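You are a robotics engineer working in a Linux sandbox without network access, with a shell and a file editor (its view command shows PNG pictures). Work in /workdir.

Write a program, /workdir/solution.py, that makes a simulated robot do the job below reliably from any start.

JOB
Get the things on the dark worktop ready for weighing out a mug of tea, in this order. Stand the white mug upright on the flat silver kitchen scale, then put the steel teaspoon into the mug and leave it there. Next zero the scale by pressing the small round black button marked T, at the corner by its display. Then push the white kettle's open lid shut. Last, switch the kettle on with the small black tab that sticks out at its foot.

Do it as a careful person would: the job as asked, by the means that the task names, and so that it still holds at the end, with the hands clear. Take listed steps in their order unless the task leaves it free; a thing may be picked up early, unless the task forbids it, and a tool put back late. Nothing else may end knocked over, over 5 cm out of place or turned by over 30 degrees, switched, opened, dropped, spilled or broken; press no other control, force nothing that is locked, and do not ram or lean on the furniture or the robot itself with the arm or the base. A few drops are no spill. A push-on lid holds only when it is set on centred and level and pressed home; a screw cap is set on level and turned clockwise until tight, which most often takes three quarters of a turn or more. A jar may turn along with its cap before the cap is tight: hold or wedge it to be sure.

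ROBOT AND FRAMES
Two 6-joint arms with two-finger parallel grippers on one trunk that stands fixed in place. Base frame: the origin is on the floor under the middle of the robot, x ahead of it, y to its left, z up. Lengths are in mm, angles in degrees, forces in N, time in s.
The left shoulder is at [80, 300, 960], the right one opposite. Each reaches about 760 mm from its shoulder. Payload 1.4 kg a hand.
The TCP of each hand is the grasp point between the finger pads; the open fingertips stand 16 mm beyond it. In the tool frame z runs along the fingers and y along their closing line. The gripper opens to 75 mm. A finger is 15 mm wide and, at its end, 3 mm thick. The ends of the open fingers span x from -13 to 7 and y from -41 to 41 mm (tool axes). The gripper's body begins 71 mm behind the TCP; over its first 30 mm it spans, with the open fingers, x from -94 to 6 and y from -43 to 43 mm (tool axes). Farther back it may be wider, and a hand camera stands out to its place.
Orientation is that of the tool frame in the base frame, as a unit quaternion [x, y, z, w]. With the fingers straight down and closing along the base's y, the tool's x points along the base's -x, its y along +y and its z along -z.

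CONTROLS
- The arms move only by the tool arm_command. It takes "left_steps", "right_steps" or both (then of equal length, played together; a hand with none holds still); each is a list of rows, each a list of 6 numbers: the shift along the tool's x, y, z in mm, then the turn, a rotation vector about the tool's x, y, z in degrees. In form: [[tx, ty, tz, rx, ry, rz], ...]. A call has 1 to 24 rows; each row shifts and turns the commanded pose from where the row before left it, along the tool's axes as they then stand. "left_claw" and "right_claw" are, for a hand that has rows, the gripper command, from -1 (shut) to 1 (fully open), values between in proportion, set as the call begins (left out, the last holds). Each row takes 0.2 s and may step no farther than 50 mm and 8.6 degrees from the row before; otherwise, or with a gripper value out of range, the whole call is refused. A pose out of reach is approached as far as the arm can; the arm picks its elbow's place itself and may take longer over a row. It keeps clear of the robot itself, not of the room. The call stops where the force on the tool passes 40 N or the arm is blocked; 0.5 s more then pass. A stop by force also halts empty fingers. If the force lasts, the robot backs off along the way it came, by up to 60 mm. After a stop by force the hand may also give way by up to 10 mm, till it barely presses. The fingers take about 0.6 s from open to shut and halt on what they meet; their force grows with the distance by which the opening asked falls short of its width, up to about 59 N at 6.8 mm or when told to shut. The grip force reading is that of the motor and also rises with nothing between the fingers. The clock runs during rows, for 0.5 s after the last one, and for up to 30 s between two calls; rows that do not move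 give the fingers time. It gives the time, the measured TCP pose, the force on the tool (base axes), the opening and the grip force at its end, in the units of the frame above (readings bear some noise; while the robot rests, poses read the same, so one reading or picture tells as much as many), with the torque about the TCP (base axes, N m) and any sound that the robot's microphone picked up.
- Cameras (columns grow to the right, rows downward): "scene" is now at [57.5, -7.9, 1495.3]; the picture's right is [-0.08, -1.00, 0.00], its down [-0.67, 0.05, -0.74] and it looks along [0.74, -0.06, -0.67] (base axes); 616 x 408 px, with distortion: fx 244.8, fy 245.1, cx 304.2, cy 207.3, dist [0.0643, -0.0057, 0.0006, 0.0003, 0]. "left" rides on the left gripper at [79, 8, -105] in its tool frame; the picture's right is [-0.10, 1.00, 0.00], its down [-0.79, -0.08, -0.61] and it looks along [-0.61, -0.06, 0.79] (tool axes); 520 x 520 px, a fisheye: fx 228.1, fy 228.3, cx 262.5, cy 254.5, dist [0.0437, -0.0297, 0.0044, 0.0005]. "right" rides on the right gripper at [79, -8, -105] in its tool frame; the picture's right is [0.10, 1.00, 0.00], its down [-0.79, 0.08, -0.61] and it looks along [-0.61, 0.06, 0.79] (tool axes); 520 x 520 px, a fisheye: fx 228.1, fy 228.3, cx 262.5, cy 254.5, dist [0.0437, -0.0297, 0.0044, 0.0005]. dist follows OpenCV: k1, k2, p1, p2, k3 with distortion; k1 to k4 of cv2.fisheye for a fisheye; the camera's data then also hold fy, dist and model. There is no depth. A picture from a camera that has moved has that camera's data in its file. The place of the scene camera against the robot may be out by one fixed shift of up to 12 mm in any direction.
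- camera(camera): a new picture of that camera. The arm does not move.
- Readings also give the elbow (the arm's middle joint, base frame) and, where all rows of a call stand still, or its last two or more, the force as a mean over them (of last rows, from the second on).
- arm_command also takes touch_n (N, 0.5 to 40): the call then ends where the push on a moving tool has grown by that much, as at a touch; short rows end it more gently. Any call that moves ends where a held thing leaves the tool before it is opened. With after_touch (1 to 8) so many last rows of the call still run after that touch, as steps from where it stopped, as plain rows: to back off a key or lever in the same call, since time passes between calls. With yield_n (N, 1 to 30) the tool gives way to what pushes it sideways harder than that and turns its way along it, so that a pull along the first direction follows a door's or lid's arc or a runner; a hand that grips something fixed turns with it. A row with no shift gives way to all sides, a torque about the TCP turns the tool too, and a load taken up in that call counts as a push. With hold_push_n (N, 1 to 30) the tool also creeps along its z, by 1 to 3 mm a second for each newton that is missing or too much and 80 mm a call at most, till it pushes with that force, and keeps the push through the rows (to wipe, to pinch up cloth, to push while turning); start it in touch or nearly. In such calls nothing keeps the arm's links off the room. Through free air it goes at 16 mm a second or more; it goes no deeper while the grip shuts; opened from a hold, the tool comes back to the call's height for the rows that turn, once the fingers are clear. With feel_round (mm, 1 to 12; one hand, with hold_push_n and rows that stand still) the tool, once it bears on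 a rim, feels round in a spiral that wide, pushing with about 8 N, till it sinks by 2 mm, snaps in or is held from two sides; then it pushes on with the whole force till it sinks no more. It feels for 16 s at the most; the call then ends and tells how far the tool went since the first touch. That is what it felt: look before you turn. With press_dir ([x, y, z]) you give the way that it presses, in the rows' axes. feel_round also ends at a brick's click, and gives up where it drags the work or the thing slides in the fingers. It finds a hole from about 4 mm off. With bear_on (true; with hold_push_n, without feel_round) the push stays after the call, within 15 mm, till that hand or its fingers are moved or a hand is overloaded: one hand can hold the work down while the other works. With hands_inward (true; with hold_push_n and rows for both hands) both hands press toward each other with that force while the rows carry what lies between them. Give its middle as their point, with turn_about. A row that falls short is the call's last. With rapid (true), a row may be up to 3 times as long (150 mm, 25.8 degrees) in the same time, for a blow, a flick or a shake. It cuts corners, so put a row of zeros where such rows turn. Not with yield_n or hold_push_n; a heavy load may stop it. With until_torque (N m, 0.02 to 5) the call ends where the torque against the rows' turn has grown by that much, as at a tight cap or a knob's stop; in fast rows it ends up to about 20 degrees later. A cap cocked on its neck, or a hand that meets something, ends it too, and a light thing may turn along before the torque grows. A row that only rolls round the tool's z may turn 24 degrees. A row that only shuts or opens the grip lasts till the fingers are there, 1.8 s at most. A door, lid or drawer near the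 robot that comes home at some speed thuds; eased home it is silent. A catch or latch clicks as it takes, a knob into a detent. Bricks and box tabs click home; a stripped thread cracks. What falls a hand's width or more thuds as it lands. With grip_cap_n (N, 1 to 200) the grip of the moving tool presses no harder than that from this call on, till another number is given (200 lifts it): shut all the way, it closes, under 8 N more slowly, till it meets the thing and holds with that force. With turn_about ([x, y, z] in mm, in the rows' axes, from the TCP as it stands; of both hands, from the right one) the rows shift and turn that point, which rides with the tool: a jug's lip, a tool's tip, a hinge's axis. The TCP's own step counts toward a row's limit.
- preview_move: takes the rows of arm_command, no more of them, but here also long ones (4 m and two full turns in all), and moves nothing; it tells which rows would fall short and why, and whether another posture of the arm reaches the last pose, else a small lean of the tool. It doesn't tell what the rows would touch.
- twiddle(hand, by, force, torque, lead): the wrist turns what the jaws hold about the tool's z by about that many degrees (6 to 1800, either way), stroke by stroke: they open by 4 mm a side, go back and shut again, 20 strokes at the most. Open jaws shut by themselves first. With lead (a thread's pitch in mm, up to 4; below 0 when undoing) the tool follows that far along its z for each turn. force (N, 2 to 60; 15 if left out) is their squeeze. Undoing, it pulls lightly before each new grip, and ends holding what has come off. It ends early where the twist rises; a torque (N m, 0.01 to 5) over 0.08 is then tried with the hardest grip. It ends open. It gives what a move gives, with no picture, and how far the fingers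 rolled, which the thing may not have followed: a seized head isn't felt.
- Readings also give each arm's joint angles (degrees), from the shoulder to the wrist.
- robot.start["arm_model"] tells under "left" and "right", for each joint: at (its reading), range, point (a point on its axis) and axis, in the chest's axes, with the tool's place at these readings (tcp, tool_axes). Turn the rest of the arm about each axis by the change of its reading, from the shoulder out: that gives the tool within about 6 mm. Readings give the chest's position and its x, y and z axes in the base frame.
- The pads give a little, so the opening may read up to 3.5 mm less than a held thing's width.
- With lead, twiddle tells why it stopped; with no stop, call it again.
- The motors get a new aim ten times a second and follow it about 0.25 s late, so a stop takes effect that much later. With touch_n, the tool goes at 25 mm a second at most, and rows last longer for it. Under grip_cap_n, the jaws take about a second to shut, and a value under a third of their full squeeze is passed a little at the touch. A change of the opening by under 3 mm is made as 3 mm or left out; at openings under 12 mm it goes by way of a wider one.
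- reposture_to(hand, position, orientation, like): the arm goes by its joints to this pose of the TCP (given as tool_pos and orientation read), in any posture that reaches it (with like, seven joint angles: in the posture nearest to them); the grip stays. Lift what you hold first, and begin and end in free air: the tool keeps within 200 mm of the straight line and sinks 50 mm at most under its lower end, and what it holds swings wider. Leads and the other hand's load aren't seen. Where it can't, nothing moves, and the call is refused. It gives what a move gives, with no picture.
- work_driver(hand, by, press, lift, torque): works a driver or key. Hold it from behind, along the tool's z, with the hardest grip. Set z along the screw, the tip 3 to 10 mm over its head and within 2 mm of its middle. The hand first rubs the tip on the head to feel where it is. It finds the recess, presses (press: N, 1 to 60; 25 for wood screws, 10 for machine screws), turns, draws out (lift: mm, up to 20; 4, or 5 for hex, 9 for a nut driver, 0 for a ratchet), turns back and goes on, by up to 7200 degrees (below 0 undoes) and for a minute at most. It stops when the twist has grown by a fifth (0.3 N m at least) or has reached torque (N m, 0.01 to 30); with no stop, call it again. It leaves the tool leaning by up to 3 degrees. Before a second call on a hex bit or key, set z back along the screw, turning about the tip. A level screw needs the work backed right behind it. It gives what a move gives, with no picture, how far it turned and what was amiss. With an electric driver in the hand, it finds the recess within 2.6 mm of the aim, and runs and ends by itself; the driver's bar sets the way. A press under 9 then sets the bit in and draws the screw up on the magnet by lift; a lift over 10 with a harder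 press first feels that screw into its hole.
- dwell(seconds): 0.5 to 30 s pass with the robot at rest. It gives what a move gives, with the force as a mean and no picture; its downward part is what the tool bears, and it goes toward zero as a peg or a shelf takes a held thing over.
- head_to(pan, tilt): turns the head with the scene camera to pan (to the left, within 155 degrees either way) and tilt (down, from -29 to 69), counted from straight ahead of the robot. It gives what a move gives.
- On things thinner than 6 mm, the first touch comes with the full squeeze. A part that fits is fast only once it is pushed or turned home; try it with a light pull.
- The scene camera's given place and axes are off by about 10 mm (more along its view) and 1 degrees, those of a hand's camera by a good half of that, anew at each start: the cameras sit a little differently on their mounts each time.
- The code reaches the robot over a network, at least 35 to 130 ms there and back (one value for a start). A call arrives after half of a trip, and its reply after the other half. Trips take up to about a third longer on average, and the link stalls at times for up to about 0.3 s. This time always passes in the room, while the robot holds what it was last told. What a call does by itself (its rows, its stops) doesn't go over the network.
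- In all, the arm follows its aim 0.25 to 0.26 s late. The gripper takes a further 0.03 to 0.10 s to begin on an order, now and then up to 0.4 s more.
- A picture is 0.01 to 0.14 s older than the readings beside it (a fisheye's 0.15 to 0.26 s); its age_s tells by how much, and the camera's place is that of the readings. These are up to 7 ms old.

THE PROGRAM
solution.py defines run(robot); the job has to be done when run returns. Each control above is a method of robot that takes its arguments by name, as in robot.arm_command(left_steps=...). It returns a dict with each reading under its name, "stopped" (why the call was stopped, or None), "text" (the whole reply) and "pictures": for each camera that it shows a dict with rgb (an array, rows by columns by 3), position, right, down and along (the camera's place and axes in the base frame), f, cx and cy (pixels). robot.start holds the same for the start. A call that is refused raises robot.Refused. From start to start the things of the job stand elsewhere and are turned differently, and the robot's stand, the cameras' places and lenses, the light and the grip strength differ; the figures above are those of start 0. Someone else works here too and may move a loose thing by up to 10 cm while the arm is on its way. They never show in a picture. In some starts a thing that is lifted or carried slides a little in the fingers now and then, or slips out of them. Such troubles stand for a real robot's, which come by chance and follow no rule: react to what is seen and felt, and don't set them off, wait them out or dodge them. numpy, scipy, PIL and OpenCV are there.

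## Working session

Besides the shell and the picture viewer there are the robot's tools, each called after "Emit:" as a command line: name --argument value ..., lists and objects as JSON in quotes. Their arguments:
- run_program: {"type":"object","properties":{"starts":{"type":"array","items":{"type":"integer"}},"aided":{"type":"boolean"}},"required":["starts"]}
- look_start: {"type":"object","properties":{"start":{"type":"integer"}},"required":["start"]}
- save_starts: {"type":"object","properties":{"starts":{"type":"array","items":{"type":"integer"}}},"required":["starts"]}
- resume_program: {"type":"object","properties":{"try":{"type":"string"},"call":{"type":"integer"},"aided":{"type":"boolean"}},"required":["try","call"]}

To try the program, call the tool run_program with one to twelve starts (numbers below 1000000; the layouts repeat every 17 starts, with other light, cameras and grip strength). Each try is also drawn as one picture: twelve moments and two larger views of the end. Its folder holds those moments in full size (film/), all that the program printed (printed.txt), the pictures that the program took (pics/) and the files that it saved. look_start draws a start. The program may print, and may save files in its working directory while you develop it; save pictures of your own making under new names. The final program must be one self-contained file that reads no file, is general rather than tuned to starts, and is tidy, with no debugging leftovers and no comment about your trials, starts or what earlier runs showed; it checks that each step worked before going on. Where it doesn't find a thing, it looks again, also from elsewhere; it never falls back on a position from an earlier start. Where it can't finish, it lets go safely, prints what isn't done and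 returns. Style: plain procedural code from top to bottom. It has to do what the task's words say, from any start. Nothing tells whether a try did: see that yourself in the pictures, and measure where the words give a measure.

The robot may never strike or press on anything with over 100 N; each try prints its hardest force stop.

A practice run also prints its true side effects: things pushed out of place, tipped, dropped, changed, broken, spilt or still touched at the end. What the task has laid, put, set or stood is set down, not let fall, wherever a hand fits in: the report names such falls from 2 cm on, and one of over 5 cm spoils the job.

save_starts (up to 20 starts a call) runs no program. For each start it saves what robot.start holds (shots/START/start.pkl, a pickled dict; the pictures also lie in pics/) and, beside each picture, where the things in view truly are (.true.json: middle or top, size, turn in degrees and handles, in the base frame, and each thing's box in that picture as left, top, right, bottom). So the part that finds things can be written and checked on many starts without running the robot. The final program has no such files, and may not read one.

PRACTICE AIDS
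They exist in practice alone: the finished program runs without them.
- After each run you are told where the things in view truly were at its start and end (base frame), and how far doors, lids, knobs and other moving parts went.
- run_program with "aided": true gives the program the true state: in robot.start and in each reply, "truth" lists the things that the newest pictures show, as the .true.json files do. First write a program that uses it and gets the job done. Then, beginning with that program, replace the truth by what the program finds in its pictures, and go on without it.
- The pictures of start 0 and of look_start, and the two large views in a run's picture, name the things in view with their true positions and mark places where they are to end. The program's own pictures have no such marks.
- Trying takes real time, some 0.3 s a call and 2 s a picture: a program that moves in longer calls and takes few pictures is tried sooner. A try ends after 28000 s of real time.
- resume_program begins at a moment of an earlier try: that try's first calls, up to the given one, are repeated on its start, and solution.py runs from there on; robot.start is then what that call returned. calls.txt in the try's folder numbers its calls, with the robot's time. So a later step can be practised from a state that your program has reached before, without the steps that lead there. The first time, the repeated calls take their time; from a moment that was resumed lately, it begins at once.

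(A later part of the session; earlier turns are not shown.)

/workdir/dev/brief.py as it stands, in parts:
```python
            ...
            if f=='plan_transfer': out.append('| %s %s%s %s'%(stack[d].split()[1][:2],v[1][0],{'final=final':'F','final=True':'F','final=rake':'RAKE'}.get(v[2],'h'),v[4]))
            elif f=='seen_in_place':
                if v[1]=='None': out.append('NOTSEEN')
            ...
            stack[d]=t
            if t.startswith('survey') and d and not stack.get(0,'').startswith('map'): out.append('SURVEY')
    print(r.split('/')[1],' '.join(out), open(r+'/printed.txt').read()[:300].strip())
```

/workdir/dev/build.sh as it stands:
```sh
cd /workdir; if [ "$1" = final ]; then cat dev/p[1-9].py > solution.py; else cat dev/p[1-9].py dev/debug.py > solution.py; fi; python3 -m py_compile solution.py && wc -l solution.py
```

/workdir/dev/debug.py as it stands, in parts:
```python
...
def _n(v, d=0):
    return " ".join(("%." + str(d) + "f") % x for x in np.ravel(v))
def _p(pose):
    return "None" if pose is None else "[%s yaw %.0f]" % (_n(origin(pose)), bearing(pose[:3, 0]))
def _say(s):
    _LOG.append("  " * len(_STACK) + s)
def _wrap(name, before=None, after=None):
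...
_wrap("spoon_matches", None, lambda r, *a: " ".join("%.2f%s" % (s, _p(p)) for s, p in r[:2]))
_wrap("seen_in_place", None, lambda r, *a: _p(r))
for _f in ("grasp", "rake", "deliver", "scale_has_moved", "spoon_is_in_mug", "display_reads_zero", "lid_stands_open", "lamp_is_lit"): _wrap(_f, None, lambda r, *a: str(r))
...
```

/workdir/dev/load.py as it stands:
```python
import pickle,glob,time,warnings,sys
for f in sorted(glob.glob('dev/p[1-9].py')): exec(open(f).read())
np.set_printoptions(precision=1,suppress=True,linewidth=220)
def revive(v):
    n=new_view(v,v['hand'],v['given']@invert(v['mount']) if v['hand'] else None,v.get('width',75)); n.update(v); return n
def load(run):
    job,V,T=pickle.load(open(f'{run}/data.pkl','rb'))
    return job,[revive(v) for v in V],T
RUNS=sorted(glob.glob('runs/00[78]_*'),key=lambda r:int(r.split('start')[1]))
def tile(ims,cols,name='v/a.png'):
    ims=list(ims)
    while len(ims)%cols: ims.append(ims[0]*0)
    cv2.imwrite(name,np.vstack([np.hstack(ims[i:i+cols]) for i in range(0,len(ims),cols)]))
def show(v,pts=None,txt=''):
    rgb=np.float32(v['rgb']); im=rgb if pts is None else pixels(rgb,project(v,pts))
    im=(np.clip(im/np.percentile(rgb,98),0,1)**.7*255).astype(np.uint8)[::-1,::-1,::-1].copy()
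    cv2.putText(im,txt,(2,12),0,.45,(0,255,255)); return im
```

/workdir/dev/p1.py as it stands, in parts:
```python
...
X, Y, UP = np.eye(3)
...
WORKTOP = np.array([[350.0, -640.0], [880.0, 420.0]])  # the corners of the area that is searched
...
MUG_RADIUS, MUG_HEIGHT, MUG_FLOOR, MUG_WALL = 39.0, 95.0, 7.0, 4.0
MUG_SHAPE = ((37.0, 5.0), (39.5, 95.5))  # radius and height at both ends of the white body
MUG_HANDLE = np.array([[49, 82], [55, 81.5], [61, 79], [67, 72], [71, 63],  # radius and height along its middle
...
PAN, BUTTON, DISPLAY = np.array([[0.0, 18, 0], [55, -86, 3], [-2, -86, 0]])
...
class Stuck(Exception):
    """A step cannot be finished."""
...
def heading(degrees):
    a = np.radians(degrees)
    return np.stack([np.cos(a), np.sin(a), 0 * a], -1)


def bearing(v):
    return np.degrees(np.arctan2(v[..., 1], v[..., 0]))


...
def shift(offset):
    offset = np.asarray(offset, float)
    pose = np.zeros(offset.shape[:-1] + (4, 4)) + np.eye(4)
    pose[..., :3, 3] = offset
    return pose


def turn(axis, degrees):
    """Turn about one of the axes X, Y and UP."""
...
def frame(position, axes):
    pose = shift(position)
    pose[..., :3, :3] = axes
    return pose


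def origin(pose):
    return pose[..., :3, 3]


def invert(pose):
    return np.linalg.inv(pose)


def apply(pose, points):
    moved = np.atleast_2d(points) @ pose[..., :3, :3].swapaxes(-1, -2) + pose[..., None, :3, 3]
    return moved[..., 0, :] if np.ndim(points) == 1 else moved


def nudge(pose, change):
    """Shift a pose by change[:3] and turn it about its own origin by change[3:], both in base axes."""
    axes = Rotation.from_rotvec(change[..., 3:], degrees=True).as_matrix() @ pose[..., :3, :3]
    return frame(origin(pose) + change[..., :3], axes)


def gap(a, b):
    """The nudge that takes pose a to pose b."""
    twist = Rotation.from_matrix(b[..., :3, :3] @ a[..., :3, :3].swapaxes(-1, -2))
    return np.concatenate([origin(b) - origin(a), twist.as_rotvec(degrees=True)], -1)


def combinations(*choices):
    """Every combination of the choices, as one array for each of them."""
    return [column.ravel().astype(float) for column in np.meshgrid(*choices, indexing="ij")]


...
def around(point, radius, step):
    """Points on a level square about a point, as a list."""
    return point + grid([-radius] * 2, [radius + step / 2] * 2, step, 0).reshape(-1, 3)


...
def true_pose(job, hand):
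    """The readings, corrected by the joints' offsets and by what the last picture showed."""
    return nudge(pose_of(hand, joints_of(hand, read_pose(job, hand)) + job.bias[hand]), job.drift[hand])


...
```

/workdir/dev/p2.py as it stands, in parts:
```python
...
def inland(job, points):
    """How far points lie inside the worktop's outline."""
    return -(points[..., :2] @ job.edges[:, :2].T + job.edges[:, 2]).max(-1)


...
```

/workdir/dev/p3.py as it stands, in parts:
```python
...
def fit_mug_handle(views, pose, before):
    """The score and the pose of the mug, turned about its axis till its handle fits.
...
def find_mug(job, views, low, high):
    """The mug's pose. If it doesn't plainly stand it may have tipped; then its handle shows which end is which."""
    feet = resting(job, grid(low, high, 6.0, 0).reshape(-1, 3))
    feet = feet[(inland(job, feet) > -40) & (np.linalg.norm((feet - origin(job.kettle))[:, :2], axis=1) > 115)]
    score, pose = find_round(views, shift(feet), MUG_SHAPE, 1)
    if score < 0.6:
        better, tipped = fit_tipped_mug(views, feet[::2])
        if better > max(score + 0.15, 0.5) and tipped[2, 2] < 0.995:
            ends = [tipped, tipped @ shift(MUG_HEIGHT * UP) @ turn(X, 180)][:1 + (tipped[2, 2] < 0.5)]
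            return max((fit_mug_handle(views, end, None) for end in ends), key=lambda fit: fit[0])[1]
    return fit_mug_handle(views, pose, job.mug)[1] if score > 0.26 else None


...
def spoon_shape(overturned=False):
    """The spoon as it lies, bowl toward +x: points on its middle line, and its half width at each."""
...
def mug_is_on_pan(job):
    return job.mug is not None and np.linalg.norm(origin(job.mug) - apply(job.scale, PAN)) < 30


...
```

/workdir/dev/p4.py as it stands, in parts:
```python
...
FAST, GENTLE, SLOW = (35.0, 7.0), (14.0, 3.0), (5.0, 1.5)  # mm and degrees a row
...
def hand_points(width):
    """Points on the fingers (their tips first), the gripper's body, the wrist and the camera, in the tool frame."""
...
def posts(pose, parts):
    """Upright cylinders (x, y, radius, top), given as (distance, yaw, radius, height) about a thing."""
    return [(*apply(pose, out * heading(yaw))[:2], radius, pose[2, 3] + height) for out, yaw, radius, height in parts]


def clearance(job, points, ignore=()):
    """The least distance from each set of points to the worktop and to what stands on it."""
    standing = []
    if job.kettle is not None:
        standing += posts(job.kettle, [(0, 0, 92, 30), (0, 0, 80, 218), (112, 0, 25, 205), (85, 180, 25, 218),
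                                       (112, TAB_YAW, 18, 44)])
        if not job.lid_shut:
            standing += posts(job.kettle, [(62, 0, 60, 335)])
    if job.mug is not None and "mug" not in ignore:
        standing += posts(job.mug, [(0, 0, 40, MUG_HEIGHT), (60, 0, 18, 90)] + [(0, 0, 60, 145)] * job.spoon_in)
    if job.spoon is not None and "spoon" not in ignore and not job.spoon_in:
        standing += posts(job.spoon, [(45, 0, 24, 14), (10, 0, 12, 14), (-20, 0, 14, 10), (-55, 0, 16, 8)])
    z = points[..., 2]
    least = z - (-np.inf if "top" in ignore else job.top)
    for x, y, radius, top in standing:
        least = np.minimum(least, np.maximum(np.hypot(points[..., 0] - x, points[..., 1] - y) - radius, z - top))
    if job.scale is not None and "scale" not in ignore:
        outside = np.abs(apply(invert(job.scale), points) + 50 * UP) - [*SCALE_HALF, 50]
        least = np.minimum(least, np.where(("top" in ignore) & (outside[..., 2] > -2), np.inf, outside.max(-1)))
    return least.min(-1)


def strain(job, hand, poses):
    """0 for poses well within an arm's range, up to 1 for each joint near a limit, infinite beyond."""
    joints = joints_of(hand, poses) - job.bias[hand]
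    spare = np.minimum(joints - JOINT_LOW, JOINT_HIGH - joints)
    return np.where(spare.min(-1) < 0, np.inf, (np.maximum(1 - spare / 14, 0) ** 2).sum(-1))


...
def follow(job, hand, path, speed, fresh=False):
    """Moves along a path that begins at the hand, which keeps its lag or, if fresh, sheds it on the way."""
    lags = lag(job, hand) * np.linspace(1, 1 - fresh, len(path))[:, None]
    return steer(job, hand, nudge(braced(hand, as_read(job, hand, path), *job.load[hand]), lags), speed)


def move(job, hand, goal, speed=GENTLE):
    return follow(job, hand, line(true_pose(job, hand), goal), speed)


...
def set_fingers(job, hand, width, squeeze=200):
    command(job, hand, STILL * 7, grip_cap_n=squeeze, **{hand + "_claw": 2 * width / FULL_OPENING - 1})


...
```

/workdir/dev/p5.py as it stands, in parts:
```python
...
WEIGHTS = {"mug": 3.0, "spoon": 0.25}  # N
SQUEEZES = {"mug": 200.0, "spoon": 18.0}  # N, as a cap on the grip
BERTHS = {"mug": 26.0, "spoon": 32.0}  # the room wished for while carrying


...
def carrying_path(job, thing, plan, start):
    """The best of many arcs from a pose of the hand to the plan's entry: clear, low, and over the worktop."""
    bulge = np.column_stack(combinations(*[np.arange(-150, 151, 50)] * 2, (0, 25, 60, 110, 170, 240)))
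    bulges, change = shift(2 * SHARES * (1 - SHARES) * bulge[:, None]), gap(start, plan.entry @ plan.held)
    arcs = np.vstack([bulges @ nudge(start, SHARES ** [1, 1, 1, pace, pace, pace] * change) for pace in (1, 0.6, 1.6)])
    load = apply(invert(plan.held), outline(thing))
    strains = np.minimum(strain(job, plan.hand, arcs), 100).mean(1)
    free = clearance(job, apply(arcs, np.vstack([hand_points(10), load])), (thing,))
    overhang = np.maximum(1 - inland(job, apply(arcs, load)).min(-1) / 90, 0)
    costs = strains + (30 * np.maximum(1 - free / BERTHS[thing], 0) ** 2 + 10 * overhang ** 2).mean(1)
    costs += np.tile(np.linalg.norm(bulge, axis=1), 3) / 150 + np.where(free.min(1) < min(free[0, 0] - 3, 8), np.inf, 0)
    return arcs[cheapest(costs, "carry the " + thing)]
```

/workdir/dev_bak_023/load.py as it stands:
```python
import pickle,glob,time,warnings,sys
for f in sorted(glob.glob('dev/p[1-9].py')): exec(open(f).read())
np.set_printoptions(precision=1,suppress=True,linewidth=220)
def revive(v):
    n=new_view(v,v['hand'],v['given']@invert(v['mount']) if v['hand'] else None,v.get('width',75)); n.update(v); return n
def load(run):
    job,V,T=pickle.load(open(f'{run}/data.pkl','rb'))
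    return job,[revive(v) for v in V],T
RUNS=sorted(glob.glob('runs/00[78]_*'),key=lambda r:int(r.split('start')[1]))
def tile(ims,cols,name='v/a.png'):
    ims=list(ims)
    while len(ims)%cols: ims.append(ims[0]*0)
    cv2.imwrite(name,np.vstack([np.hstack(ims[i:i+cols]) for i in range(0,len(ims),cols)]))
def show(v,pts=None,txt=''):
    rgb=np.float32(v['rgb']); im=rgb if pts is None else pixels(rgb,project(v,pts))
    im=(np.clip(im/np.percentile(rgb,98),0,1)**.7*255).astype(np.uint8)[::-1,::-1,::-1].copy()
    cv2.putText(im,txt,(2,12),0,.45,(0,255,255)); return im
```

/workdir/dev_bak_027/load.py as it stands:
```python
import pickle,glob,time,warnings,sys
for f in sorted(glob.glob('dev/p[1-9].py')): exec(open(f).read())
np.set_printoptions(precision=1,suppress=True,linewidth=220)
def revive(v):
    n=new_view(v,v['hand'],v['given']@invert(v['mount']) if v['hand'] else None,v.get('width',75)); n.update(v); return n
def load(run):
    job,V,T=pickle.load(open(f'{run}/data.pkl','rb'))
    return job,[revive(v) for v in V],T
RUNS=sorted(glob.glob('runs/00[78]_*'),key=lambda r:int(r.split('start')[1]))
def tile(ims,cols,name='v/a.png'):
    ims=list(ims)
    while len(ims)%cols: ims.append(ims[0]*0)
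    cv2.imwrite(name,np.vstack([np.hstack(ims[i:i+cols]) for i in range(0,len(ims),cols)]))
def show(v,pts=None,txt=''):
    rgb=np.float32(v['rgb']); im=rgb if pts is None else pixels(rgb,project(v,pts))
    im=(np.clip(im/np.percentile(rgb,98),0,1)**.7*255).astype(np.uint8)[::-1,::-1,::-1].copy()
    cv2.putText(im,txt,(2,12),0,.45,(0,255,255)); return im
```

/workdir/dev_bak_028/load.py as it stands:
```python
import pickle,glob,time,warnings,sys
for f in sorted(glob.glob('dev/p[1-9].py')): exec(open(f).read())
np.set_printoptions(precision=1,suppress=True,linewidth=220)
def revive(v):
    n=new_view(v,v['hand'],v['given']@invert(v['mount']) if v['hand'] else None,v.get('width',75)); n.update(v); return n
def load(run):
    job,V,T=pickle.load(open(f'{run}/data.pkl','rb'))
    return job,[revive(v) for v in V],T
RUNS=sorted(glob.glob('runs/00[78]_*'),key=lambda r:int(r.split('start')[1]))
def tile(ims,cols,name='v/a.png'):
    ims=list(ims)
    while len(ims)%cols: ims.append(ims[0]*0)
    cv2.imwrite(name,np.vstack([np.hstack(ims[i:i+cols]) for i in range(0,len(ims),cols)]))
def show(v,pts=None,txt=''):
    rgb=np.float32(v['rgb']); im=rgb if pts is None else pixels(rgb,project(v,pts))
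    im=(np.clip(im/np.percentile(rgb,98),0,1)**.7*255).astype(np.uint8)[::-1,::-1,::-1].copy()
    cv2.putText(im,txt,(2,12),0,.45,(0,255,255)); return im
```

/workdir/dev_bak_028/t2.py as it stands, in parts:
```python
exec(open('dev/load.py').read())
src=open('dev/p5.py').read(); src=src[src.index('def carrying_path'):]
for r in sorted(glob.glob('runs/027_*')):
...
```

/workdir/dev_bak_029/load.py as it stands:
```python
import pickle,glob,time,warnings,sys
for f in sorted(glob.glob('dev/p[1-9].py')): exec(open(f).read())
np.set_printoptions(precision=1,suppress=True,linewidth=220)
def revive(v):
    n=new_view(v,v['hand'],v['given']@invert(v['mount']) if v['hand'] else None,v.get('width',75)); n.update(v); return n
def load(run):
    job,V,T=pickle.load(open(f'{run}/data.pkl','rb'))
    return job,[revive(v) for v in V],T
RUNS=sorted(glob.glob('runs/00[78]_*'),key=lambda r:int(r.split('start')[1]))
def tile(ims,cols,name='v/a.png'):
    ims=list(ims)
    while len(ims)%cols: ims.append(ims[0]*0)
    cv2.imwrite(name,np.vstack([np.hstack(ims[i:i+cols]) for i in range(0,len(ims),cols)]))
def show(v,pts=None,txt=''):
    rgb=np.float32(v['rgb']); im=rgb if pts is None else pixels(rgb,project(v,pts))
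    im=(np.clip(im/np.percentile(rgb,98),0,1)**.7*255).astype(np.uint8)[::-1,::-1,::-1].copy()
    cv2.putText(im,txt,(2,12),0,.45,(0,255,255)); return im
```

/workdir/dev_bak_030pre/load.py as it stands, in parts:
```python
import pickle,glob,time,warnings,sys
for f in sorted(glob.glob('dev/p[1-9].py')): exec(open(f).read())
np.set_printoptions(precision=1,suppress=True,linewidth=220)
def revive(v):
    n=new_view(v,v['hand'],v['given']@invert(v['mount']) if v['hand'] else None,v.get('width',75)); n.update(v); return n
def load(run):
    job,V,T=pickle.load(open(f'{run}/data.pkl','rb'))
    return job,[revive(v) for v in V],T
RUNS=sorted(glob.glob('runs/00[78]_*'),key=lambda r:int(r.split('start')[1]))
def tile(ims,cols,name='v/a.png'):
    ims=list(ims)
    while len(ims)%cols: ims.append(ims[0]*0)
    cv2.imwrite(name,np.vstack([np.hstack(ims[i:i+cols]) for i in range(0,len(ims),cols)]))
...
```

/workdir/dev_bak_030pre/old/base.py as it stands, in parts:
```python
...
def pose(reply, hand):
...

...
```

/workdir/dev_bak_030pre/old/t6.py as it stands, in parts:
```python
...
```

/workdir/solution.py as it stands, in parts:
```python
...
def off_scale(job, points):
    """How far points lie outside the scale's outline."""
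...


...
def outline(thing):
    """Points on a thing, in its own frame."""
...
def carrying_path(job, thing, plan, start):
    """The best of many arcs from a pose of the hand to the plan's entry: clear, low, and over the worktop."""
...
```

View /workdir/v/a.png

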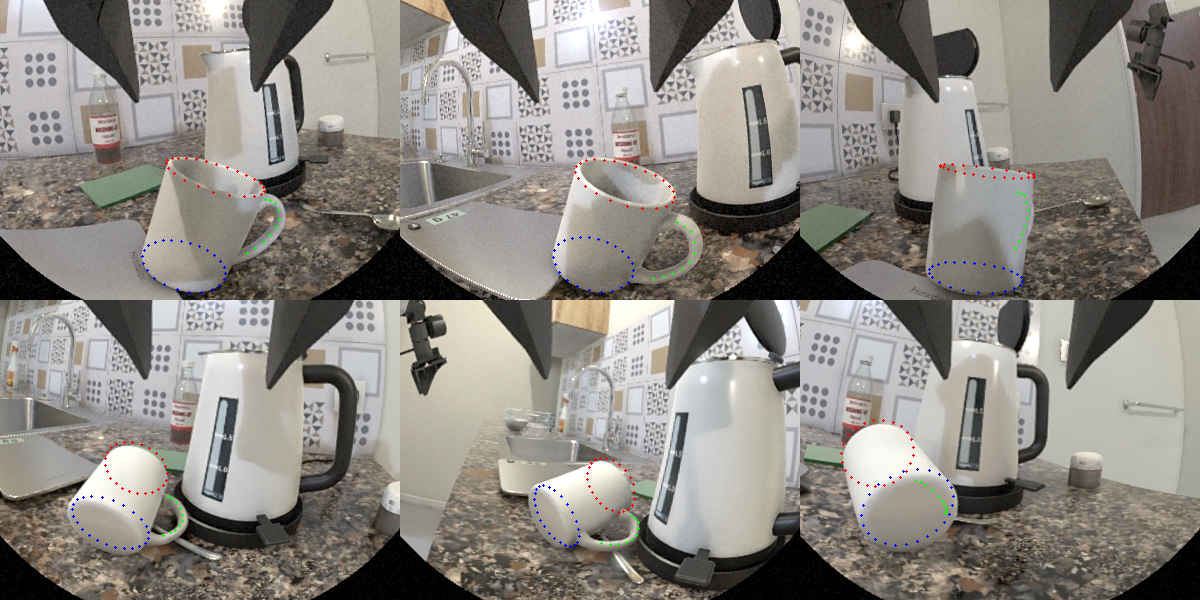

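```bash
cd /workdir && python3 - <<'EOF'
s=open('dev/p3.py').read()
s=s.replace("tipped @ shift(MUG_HEIGHT * UP) @ turn(X, 180)","tipped @ shift((MUG_HEIGHT + 5) * UP) @ turn(X, 180)")
s=s.replace('''    return job.mug is not None and np.linalg.norm(origin(job.mug) - apply(job.scale, PAN)) < 30
''','''    return job.mug[2, 2] > 0.995 and np.linalg.norm(origin(job.mug) - apply(job.scale, PAN)) < 30
''')
open('dev/p3.py','w').write(s)
s=open('dev/p4.py').read()
s=s.replace('''    """Upright cylinders (x, y, radius, top), given as (distance, yaw, radius, height) about a thing."""
    return [(*apply(pose, out * heading(yaw))[:2], radius, pose[2, 3] + height) for out, yaw, radius, height in parts]
''','''    """Upright cylinders (x, y, top, radius), given as (distance, yaw, radius, height) about a thing that may lean."""
    lean = np.hypot(*pose[:2, 2])
    return [(*apply(pose, out * heading(yaw) + height * UP) + lean * radius * UP, radius)
            for out, yaw, radius, height in parts]
''')
s=s.replace('''        standing += posts(job.mug, [(0, 0, 40, MUG_HEIGHT), (60, 0, 18, 90)] + [(0, 0, 60, 145)] * job.spoon_in)
''','''        standing += posts(job.mug, [(0, 0, 40, MUG_HEIGHT), (60, 0, 18, 90)] + [(0, 0, 60, 145)] * job.spoon_in)
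        if job.mug[2, 2] < 0.995:
            standing += posts(job.mug, [(0, 0, 40, 55), (0, 0, 40, 15), (60, 0, 18, 50)])
''')
s=s.replace("for x, y, radius, top in standing:","for x, y, top, radius in standing:")
open('dev/p4.py','w').write(s)
s=open('dev/p5.py').read()
s=s.replace('''BERTHS = {"mug": 26.0, "spoon": 32.0}  # the room wished for while carrying
''','''BERTHS = {"mug": 26.0, "spoon": 32.0}  # the room wished for while carrying: from other things
BRINKS = {"mug": 45.0, "spoon": 90.0}  # and from the worktop's edge
''')
s=s.replace('''    overhang = np.maximum(1 - inland(job, apply(arcs, load)).min(-1) / 90, 0)
    costs = strains + (30 * np.maximum(1 - free / BERTHS[thing], 0) ** 2 + 10 * overhang ** 2).mean(1)
    costs += np.tile(np.linalg.norm(bulge, axis=1), 3) / 150 + np.where(free.min(1) < min(free[0, 0] - 3, 8), np.inf, 0)
''','''    overhang = np.maximum(1 - inland(job, apply(arcs, load)).min(-1) / BRINKS[thing], 0)
    costs = strains + (30 * np.maximum(1 - free / BERTHS[thing], 0) ** 2 + 10 * overhang ** 2).mean(1)
    costs += np.tile(np.linalg.norm(bulge, axis=1) / 150 + WEIGHTS[thing] * bulge[:, 2] / 100, 3)
    costs[free.min(1) < min(free[0, 0] - 3, 8)] = np.inf
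''')
open('dev/p5.py','w').write(s)
EOF
python3 dev/t6.py
cat > dev/t8.py <<'EOF'
exec(open('dev/load.py').read())
D=pickle.load(open('/tmp/hdata.pkl','rb'))
_t=fit_tipped_mug; _r=find_round; out=[]
def fit_tipped_mug(*a):
    r=_t(*a); out.append('tipped %.2f tilt %.0f at %s'%(r[0],np.degrees(np.arccos(r[1][2,2])),origin(r[1]))); return r
def find_round(*a):
    r=_r(*a); out.append('upright %.2f at %s'%(r[0],origin(r[1]))); return r
for r,k,vs,found,prior in D:
    job=pickle.load(open('runs/%s/data.pkl'%r,'rb'))[0]
    views=[revive(v) for v in vs]; out.clear(); job.mug=prior if k!='s' else None
    t=time.time()
    p=find_mug(job,views,*WORKTOP) if k=='s' else find_mug(job,views,origin(prior)[:2]-150,origin(prior)[:2]+150)
    d=gap(p,found)
    if len(out)>1 or np.abs(d[:3]).max()>5: print(r,k,' | '.join(out),d,'%.0fs'%(time.time()-t),flush=True)
EOF
python3 dev/t8.py
```

```text
< truncated: earlier output is in /tmp/bash_jobs.1000/5a5b587ebe75/stdout >
2 [ 550. -329.] [566.  53.] len 390 hmax 56 hmean 47 inland 99 (118 152) free(no top) 21 over spoon 0 strain 0.6
14 r hop 3.7 [ 540. -297.] [565. -50.] len 248 hmax 38 hmean 38 inland 73 (73 118) free(no top) 21 over spoon 0 strain 0.0
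14 l fin 0.7 [565. -50.] [628. 191.] len 250 hmax 56 hmean 47 inland 118 (118 171) free(no top) 28 over spoon 0 strain 0.1
15 r fin 2.1 [ 484. -398.] [582.  24.] len 435 hmax 56 hmean 47 inland 53 (53 155) free(no top) 22 over spoon 11 strain 0.6
16 r fin 2.0 [ 510. -532.] [584.  22.] len 561 hmax 56 hmean 47 inland 34 (34 159) free(no top) 25 over spoon 4 strain 0.8
48.928571428571395
023_start64 n10 upright 0.50 at [570.7  68.6 924.6] | tipped 0.64 tilt 1 at [569.9  67.9 926.9] [  0.   0.   0.   0.   0. -30.] 5s
023_start68 s upright 0.53 at [ 648.5 -352.5  911.1] | tipped 0.54 tilt 2 at [ 648.  -353.1  910.9] [0. 0. 0. 0. 0. 0.] 33s
023_start68 n15 upright 0.59 at [655.  211.3 929.1] | tipped 0.63 tilt 1 at [655.3 212.3 929.7] [0. 0. 0. 0. 0. 0.] 5s
023_start69 n28 upright 0.52 at [625.7  96.6 923.7] | tipped 0.60 tilt 1 at [626.6  96.2 924.4] [  0.   0.   0.   0.   0. -39.] 5s
023_start70 n24 upright 0.48 at [602.4  45.4 924.4] | tipped 0.57 tilt 1 at [603.2  44.6 926.1] [  0.   0.   0.   0.   0. -72.] 5s
023_start71 n19 upright 0.59 at [642.1 198.2 923.6] | tipped 0.70 tilt 1 at [641.8 198.2 925.2] [ 0.  0.  0.  0.  0. 48.] 5s
023_start73 n28 upright 0.57 at [643.9 182.4 925.4] | tipped 0.61 tilt 1 at [644.6 183.4 926.4] [0. 0. 0. 0. 0. 0.] 5s
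023_start74 n15 upright 0.51 at [650.9 191.7 927.9] | tipped 0.64 tilt 1 at [650.6 192.8 930. ] [ 0.  0.  0.  0.  0. 36.] 4s
023_start75 n20 upright 0.32 at [671.1 188.2 920.1] | tipped 0.56 tilt 1 at [666.8 188.8 923.3] [0. 0. 0. 0. 0. 0.] 5s
023_start77 n19 upright 0.44 at [601.1  46.6 925.6] | tipped 0.49 tilt 1 at [600.   47.5 927.3] [ 0.  0.  0.  0.  0. 69.] 5s
023_start78 s upright 0.47 at [ 522.  -360.   907.5] | tipped 0.49 tilt 2 at [ 521.5 -361.2  908.7] [ 0.  0.  0.  0.  0. 21.] 44s
024_start72 n15 upright 0.54 at [653.9 180.  930.4] | tipped 0.60 tilt 1 at [655.8 177.3 929.8] [ 0.  0.  0.  0.  0. -6.] 4s
024_start79 s upright 0.57 at [ 500.  -476.   904.2] | tipped 0.61 tilt 1 at [ 499.4 -476.4  905.6] [0. 0. 0. 0. 0. 0.] 51s
024_start79 n10 upright 0.53 at [584.6  45.8 922.2] | tipped 0.57 tilt 1 at [584.4  44.7 923.2] [  0.   0.   0.   0.   0. -75.] 5s
024_start80 n15 upright 0.56 at [643.2 180.7 929.2] | tipped 0.64 tilt 1 at [644.5 180.4 929.5] [ 0.  0.  0.  0.  0. -3.] 6s
024_start81 n10 upright 0.53 at [567.7  65.  924.2] | tipped 0.68 tilt 1 at [567.1  65.3 926.5] [  0.   0.   0.   0.   0. -33.] 5s
024_start83 n10 upright 0.54 at [585.5  36.4 931.6] | tipped 0.56 tilt 1 at [585.3  36.8 932.3] [  0.   0.   0.   0.   0. -60.] 5s
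024_start84 s upright 0.47 at [ 507.5 -533.5  913.7] | tipped 0.50 tilt 2 at [ 506.3 -532.9  915.3] [0. 0. 0. 0. 0. 0.] 51s
024_start84 n10 upright 0.56 at [574.2  25.4 931.7] | tipped 0.57 tilt 2 at [575.5  22.8 931.5] [ 0.  0.  0.  0.  0. -3.] 5s
025_start106 n19 upright 0.58 at [645.5 179.9 926.1] | tipped 0.63 tilt 1 at [647.1 180.7 925.9] [0. 0. 0. 0. 0. 3.] 5s
025_start72 n23 upright 0.60 at [647.5 174.3 931.6] | tipped 0.64 tilt 1 at [648.2 175.3 932.2] [0. 0. 0. 0. 0. 0.] 4s
025_start92 n15 upright 0.35 at [659.1 177.  919.1] | tipped 0.61 tilt 1 at [656.  178.9 922.1] [0. 0. 0. 0. 0. 0.] 5s
027_start112 n14 upright 0.39 at [575.2  36.  926.8] | tipped 0.51 tilt 1 at [574.1  35.5 928.4] [0. 0. 0. 0. 0. 3.] 6s
027_start113 s upright 0.51 at [ 499.5 -476.   908.2] | tipped 0.54 tilt 2 at [ 498.8 -474.8  910.6] [0. 0. 0. 0. 0. 0.] 57s
027_start114 n15 upright 0.42 at [645.  182.9 925.9] | tipped 0.55 tilt 1 at [644.8 183.6 928. ] [0. 0. 0. 0. 0. 0.] 5s
027_start115 n10 upright 0.56 at [562.9  64.  925.6] | tipped 0.68 tilt 1 at [561.8  63.7 927.5] [  0.   0.   0.   0.   0. 111.] 6s
027_start118 s upright 0.53 at [ 509.5 -532.   913.8] | tipped 0.57 tilt 1 at [ 509.2 -532.   915.2] [0. 0. 0. 0. 0. 0.] 61s
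Still running in the background as job /tmp/bash_jobs.1000/5a5b587ebe75 (pid 7902).
```

```bash
cd /workdir && kill -- -$(cat /tmp/bash_jobs.1000/5a5b587ebe75/pid); head -28 /tmp/bash_jobs.1000/5a5b587ebe75/stdout | cut -c1-150; cat > dev/t7.py <<'EOF'
exec(open('dev/load.py').read())
D=pickle.load(open('/tmp/hdata.pkl','rb'))
R={}
for r,k,vs,found,prior in D:
    job=pickle.load(open('runs/%s/data.pkl'%r,'rb'))[0]
    views=[revive(v) for v in vs]
    kind=k[0]+('S' if found[2,3]>job.top+5 else 'T')
    row=[]
    for dz0,dz1 in ((0,0),(1,1),(2,2),(3,3),(0,2),(2,0),(-2,1),(4,1)):
        shape=((37,5+dz0),(39.5,95.5+dz1))
        row.append(find_round(views,shift(around(origin(found),6,6.0)),shape,1)[0])
    R.setdefault(kind,[]).append(row)
for k in R: print(k,len(R[k]),'mean',np.mean(R[k],0).round(2).tolist(),'min',np.min(R[k],0).round(2).tolist())
EOF
python3 dev/t7.py
```

```text
0 r hop 4.1 [ 648. -354.] [565.  25.] len 389 hmax 38 hmean 38 inland 23 (23 81) free(no top) 21 over spoon 7 strain 0.0
0 l fin 0.7 [565.  25.] [649. 202.] len 197 hmax 56 hmean 47 inland 81 (81 169) free(no top) 81 over spoon 0 strain 0.3
1 r hop 3.4 [ 512. -402.] [540. -75.] len 335 hmax 38 hmean 38 inland 38 (38 84) free(no top) 24 over spoon 10 strain 0.0
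1 l fin 0.6 [540. -75.] [623. 108.] len 202 hmax 56 hmean 47 inland 84 (84 173) free(no top) 34 over spoon 0 strain 0.0
2 r hop 4.1 [ 514. -383.] [ 515. -100.] len 283 hmax 38 hmean 38 inland 70 (70 82) free(no top) 24 over spoon 0 strain 0.0
2 l fin 0.6 [ 515. -100.] [599.  49.] len 172 hmax 56 hmean 47 inland 82 (82 170) free(no top) 33 over spoon 0 strain 0.0
3 r hop 3.8 [ 565. -295.] [565.  -0.] len 301 hmax 38 hmean 38 inland 91 (91 93) free(no top) 18 over spoon 6 strain 0.0
3 l fin 0.6 [565.   0.] [635. 194.] len 207 hmax 56 hmean 47 inland 93 (93 163) free(no top) 41 over spoon 0 strain 0.0
4 r hop 3.7 [ 540. -189.] [565. -50.] len 142 hmax 38 hmean 38 inland 66 (66 90) free(no top) 30 over spoon 0 strain 0.0
4 l fin 0.7 [565. -50.] [646. 184.] len 248 hmax 56 hmean 47 inland 90 (90 166) free(no top) 26 over spoon 0 strain 0.1
5 r hop 4.1 [ 522. -231.] [ 540. -100.] len 149 hmax 38 hmean 38 inland 52 (52 75) free(no top) 22 over spoon 0 strain 0.0
5 l fin 1.0 [ 540. -100.] [638. 186.] len 303 hmax 56 hmean 47 inland 75 (75 170) free(no top) 24 over spoon 7 strain 0.5
6 r hop 3.8 [ 548. -169.] [565. -75.] len 96 hmax 38 hmean 38 inland 74 (74 91) free(no top) 26 over spoon 0 strain 0.0
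6 l fin 1.1 [565. -75.] [643. 184.] len 271 hmax 56 hmean 47 inland 91 (91 167) free(no top) 25 over spoon 7 strain 0.9
7 r hop 4.0 [ 572. -191.] [ 540. -100.] len 99 hmax 38 hmean 38 inland 67 (100 67) free(no top) 34 over spoon 0 strain 0.0
7 l fin 0.8 [ 540. -100.] [650. 182.] len 303 hmax 56 hmean 47 inland 67 (67 170) free(no top) 27 over spoon 11 strain 0.3
8 r fin 2.1 [ 488. -461.] [577.  27.] len 496 hmax 56 hmean 47 inland 56 (56 164) free(no top) 29 over spoon 5 strain 0.3
9 r fin 2.6 [ 550. -472.] [587.  27.] len 504 hmax 56 hmean 47 inland 55 (55 162) free(no top) 28 over spoon 0 strain 0.9
10 r fin 1.3 [ 524. -359.] [578.  28.] len 392 hmax 56 hmean 47 inland 98 (98 164) free(no top) 22 over spoon 6 strain 0.4
11 r hop 3.9 [ 502. -476.] [ 515. -125.] len 357 hmax 38 hmean 38 inland 35 (35 85) free(no top) 20 over spoon 13 strain 0.0
11 l fin 0.7 [ 515. -125.] [591.  52.] len 193 hmax 56 hmean 47 inland 85 (85 167) free(no top) 30 over spoon 0 strain 0.3
12 r hop 4.4 [ 558. -241.] [ 540. -100.] len 144 hmax 38 hmean 38 inland 66 (84 66) free(no top) 25 over spoon 0 strain 0.0
12 l fin 0.9 [ 540. -100.] [646. 187.] len 307 hmax 56 hmean 47 inland 66 (66 171) free(no top) 25 over spoon 3 strain 0.4
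13 r fin 2.2 [ 550. -329.] [566.  53.] len 390 hmax 56 hmean 47 inland 99 (118 152) free(no top) 21 over spoon 0 strain 0.6
14 r hop 3.7 [ 540. -297.] [565. -50.] len 248 hmax 38 hmean 38 inland 73 (73 118) free(no top) 21 over spoon 0 strain 0.0
14 l fin 0.7 [565. -50.] [628. 191.] len 250 hmax 56 hmean 47 inland 118 (118 171) free(no top) 28 over spoon 0 strain 0.1
15 r fin 2.1 [ 484. -398.] [582.  24.] len 435 hmax 56 hmean 47 inland 53 (53 155) free(no top) 22 over spoon 11 strain 0.6
16 r fin 2.0 [ 510. -532.] [584.  22.] len 561 hmax 56 hmean 47 inland 34 (34 159) free(no top) 25 over spoon 4 strain 0.8
sT 46 mean [0.85, 0.85, 0.83, 0.8, 0.86, 0.82, 0.86, 0.79] min [0.47, 0.48, 0.46, 0.44, 0.48, 0.44, 0.47, 0.44]
nS 46 mean [0.54, 0.58, 0.56, 0.49, 0.54, 0.56, 0.53, 0.58] min [0.31, 0.41, 0.37, 0.34, 0.32, 0.33, 0.35, 0.41]
nT 54 mean [1.05, 1.05, 1.0, 0.91, 1.03, 1.0, 1.06, 0.96] min [0.64, 0.6, 0.58, 0.45, 0.58, 0.61, 0.58, 0.56]
```

```bash
cd /workdir && python3 - <<'EOF'
s=open('dev/p1.py').read()
s=s.replace("MUG_SHAPE = ((37.0, 5.0), (39.5, 95.5))","MUG_SHAPE = ((37.0, 6.0), (39.5, 96.5))")
open('dev/p1.py','w').write(s)
s=open('dev/p3.py').read()
s=s.replace('''    if score < 0.6:
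        better, tipped = fit_tipped_mug(views, feet[::2])
        if better > max(score + 0.15, 0.5) and tipped[2, 2] < 0.995:
            ends = [tipped, tipped @ shift((MUG_HEIGHT + 5) * UP) @ turn(X, 180)][:1 + (tipped[2, 2] < 0.5)]
            return max((fit_mug_handle(views, end, None) for end in ends), key=lambda fit: fit[0])[1]
''','''    if score < 0.47:
        better, tipped = fit_tipped_mug(views, feet[::2])
        if better > max(score + 0.15, 0.47) and not stands(tipped):
            flipped = tipped @ shift((MUG_SHAPE[0][1] + MUG_SHAPE[1][1]) * UP) @ turn(X, 180)
            fits = [fit_mug_handle(views, end, None) for end in (tipped, flipped) if end[2, 2] > -0.5]
            return max(fits, key=lambda fit: fit[0])[1]
''')
s=s.replace("return job.mug[2, 2] > 0.995 and","return stands(job.mug) and")
open('dev/p3.py','w').write(s)
s=open('dev/p4.py').read()
s=s.replace("if job.mug[2, 2] < 0.995:","if not stands(job.mug):")
open('dev/p4.py','w').write(s)
s=open('dev/p1.py').read()
s=s.replace('''def combinations(''','''def stands(pose):
    return pose[2, 2] > np.cos(np.radians(6))


def combinations(''')
open('dev/p1.py','w').write(s)
s=open('dev/debug.py').read()
s=s.replace('''"[%s yaw %.0f]" % (_n(origin(pose)), bearing(pose[:3, 0]))''','''"[%s yaw %.0f%s]" % (_n(origin(pose)), bearing(pose[:3, 0]), "" if stands(pose) else " TILT %.0f to %.0f" % (np.degrees(np.arccos(pose[2, 2])), bearing(pose[:3, 2])))''')
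s=s.replace('''_wrap("seen_in_place"''','''_wrap("fit_tipped_mug", None, lambda r, *a: "%.2f %s" % (r[0], _p(r[1])))
_wrap("fit_mug_handle", None, lambda r, *a: "%.2f %s" % (r[0], _p(r[1])))
_wrap("seen_in_place"''')
open('dev/debug.py','w').write(s)
s=open('dev/brief.py').read()
s=s.replace("            elif f=='seen_in_place':","            elif f=='search' and 'TILT' in t: out.append(t[t.index('TILT'):t.index(']')])\n            elif f=='seen_in_place':")
s=s.replace("            if t.startswith('survey')","            if t.startswith('DROP'): out.append(t)\n            if t.startswith('survey')")
open('dev/brief.py','w').write(s)
EOF
cat > dev/mugdrop.py <<'EOF'


# ======== practice only: lets the mug fall on the scale's edge or on the spoon, or lays it down; ends after the mug
_DROPS = [0]
_deliver0 = deliver
def deliver(job, thing, plan):
    if thing == "mug" and _DROPS[0] < 2:
        hand = plan.hand
        rng = np.random.default_rng(int(job.top * 1000) + _DROPS[0])
        path = carrying_path(job, thing, plan, true_pose(job, hand))
        fine = np.vstack([nudge(a, np.linspace(0, .8, 5)[:, None] * gap(a, b)) for a, b in zip(path, path[1:])])
        mid = origin(fine @ invert(plan.held))
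        if _MODE == "lean":
            d = cdist(mid[:, :2], apply(job.spoon, spoon_shape()[0])[:, :2]).min(1)
            ok = np.flatnonzero((off_scale(job, mid) > 3) & (off_scale(job, mid) < 25) | (d < 25) & (_DROPS[0] == 0))
            if len(ok):
                _DROPS[0] += 1
                n = max(rng.choice(ok), 3)
                follow(job, hand, fine[:n + 1], GENTLE)
                _say("DROP at " + _n(mid[n] - job.top * UP))
                set_fingers(job, hand, 20)
                return
        elif _DROPS[0] == 0:
            for _ in range(3000):
                n, yaw = rng.integers(3, len(fine)), rng.uniform(0, 360)
                mug = shift(mid[n] * [1, 1, 0] + (job.top + 42) * UP) @ turn(UP, yaw) @ turn(Y, 58) @ turn(UP, -yaw) @ frame(0 * UP, (fine[n] @ invert(plan.held))[:3, :3])
                tool = mug @ plan.held
                lying = mid[n] + np.array([0, 50, 100])[:, None] * heading(yaw)
                if (strain(job, hand, tool) < 1.5 and clearance(job, np.vstack([apply(tool, hand_points(20)), apply(mug, outline("mug"))]), ("mug",)) > 6
                        and inland(job, lying).min() > 50 and clearance(job, lying * [1, 1, 0] + (job.top + 5) * UP, ("mug", "top", "spoon")) > 50):
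                    _DROPS[0] += 1
                    follow(job, hand, fine[:n + 1], GENTLE)
                    move(job, hand, shift(15 * UP) @ tool); move(job, hand, tool)
                    _say("DROP at %s toward %.0f" % (_n(mid[n] - job.top * UP), yaw))
                    set_fingers(job, hand, 46)
                    return
    return _deliver0(job, thing, plan)
def put_spoon_in_mug(job):
    raise Stuck("practice ends here")
EOF
sh dev/build.sh; cat dev/mugdrop.py >> solution.py; echo '_MODE="lean"' >> solution.py; python3 -m py_compile solution.py
```

```text
1560 solution.py
```

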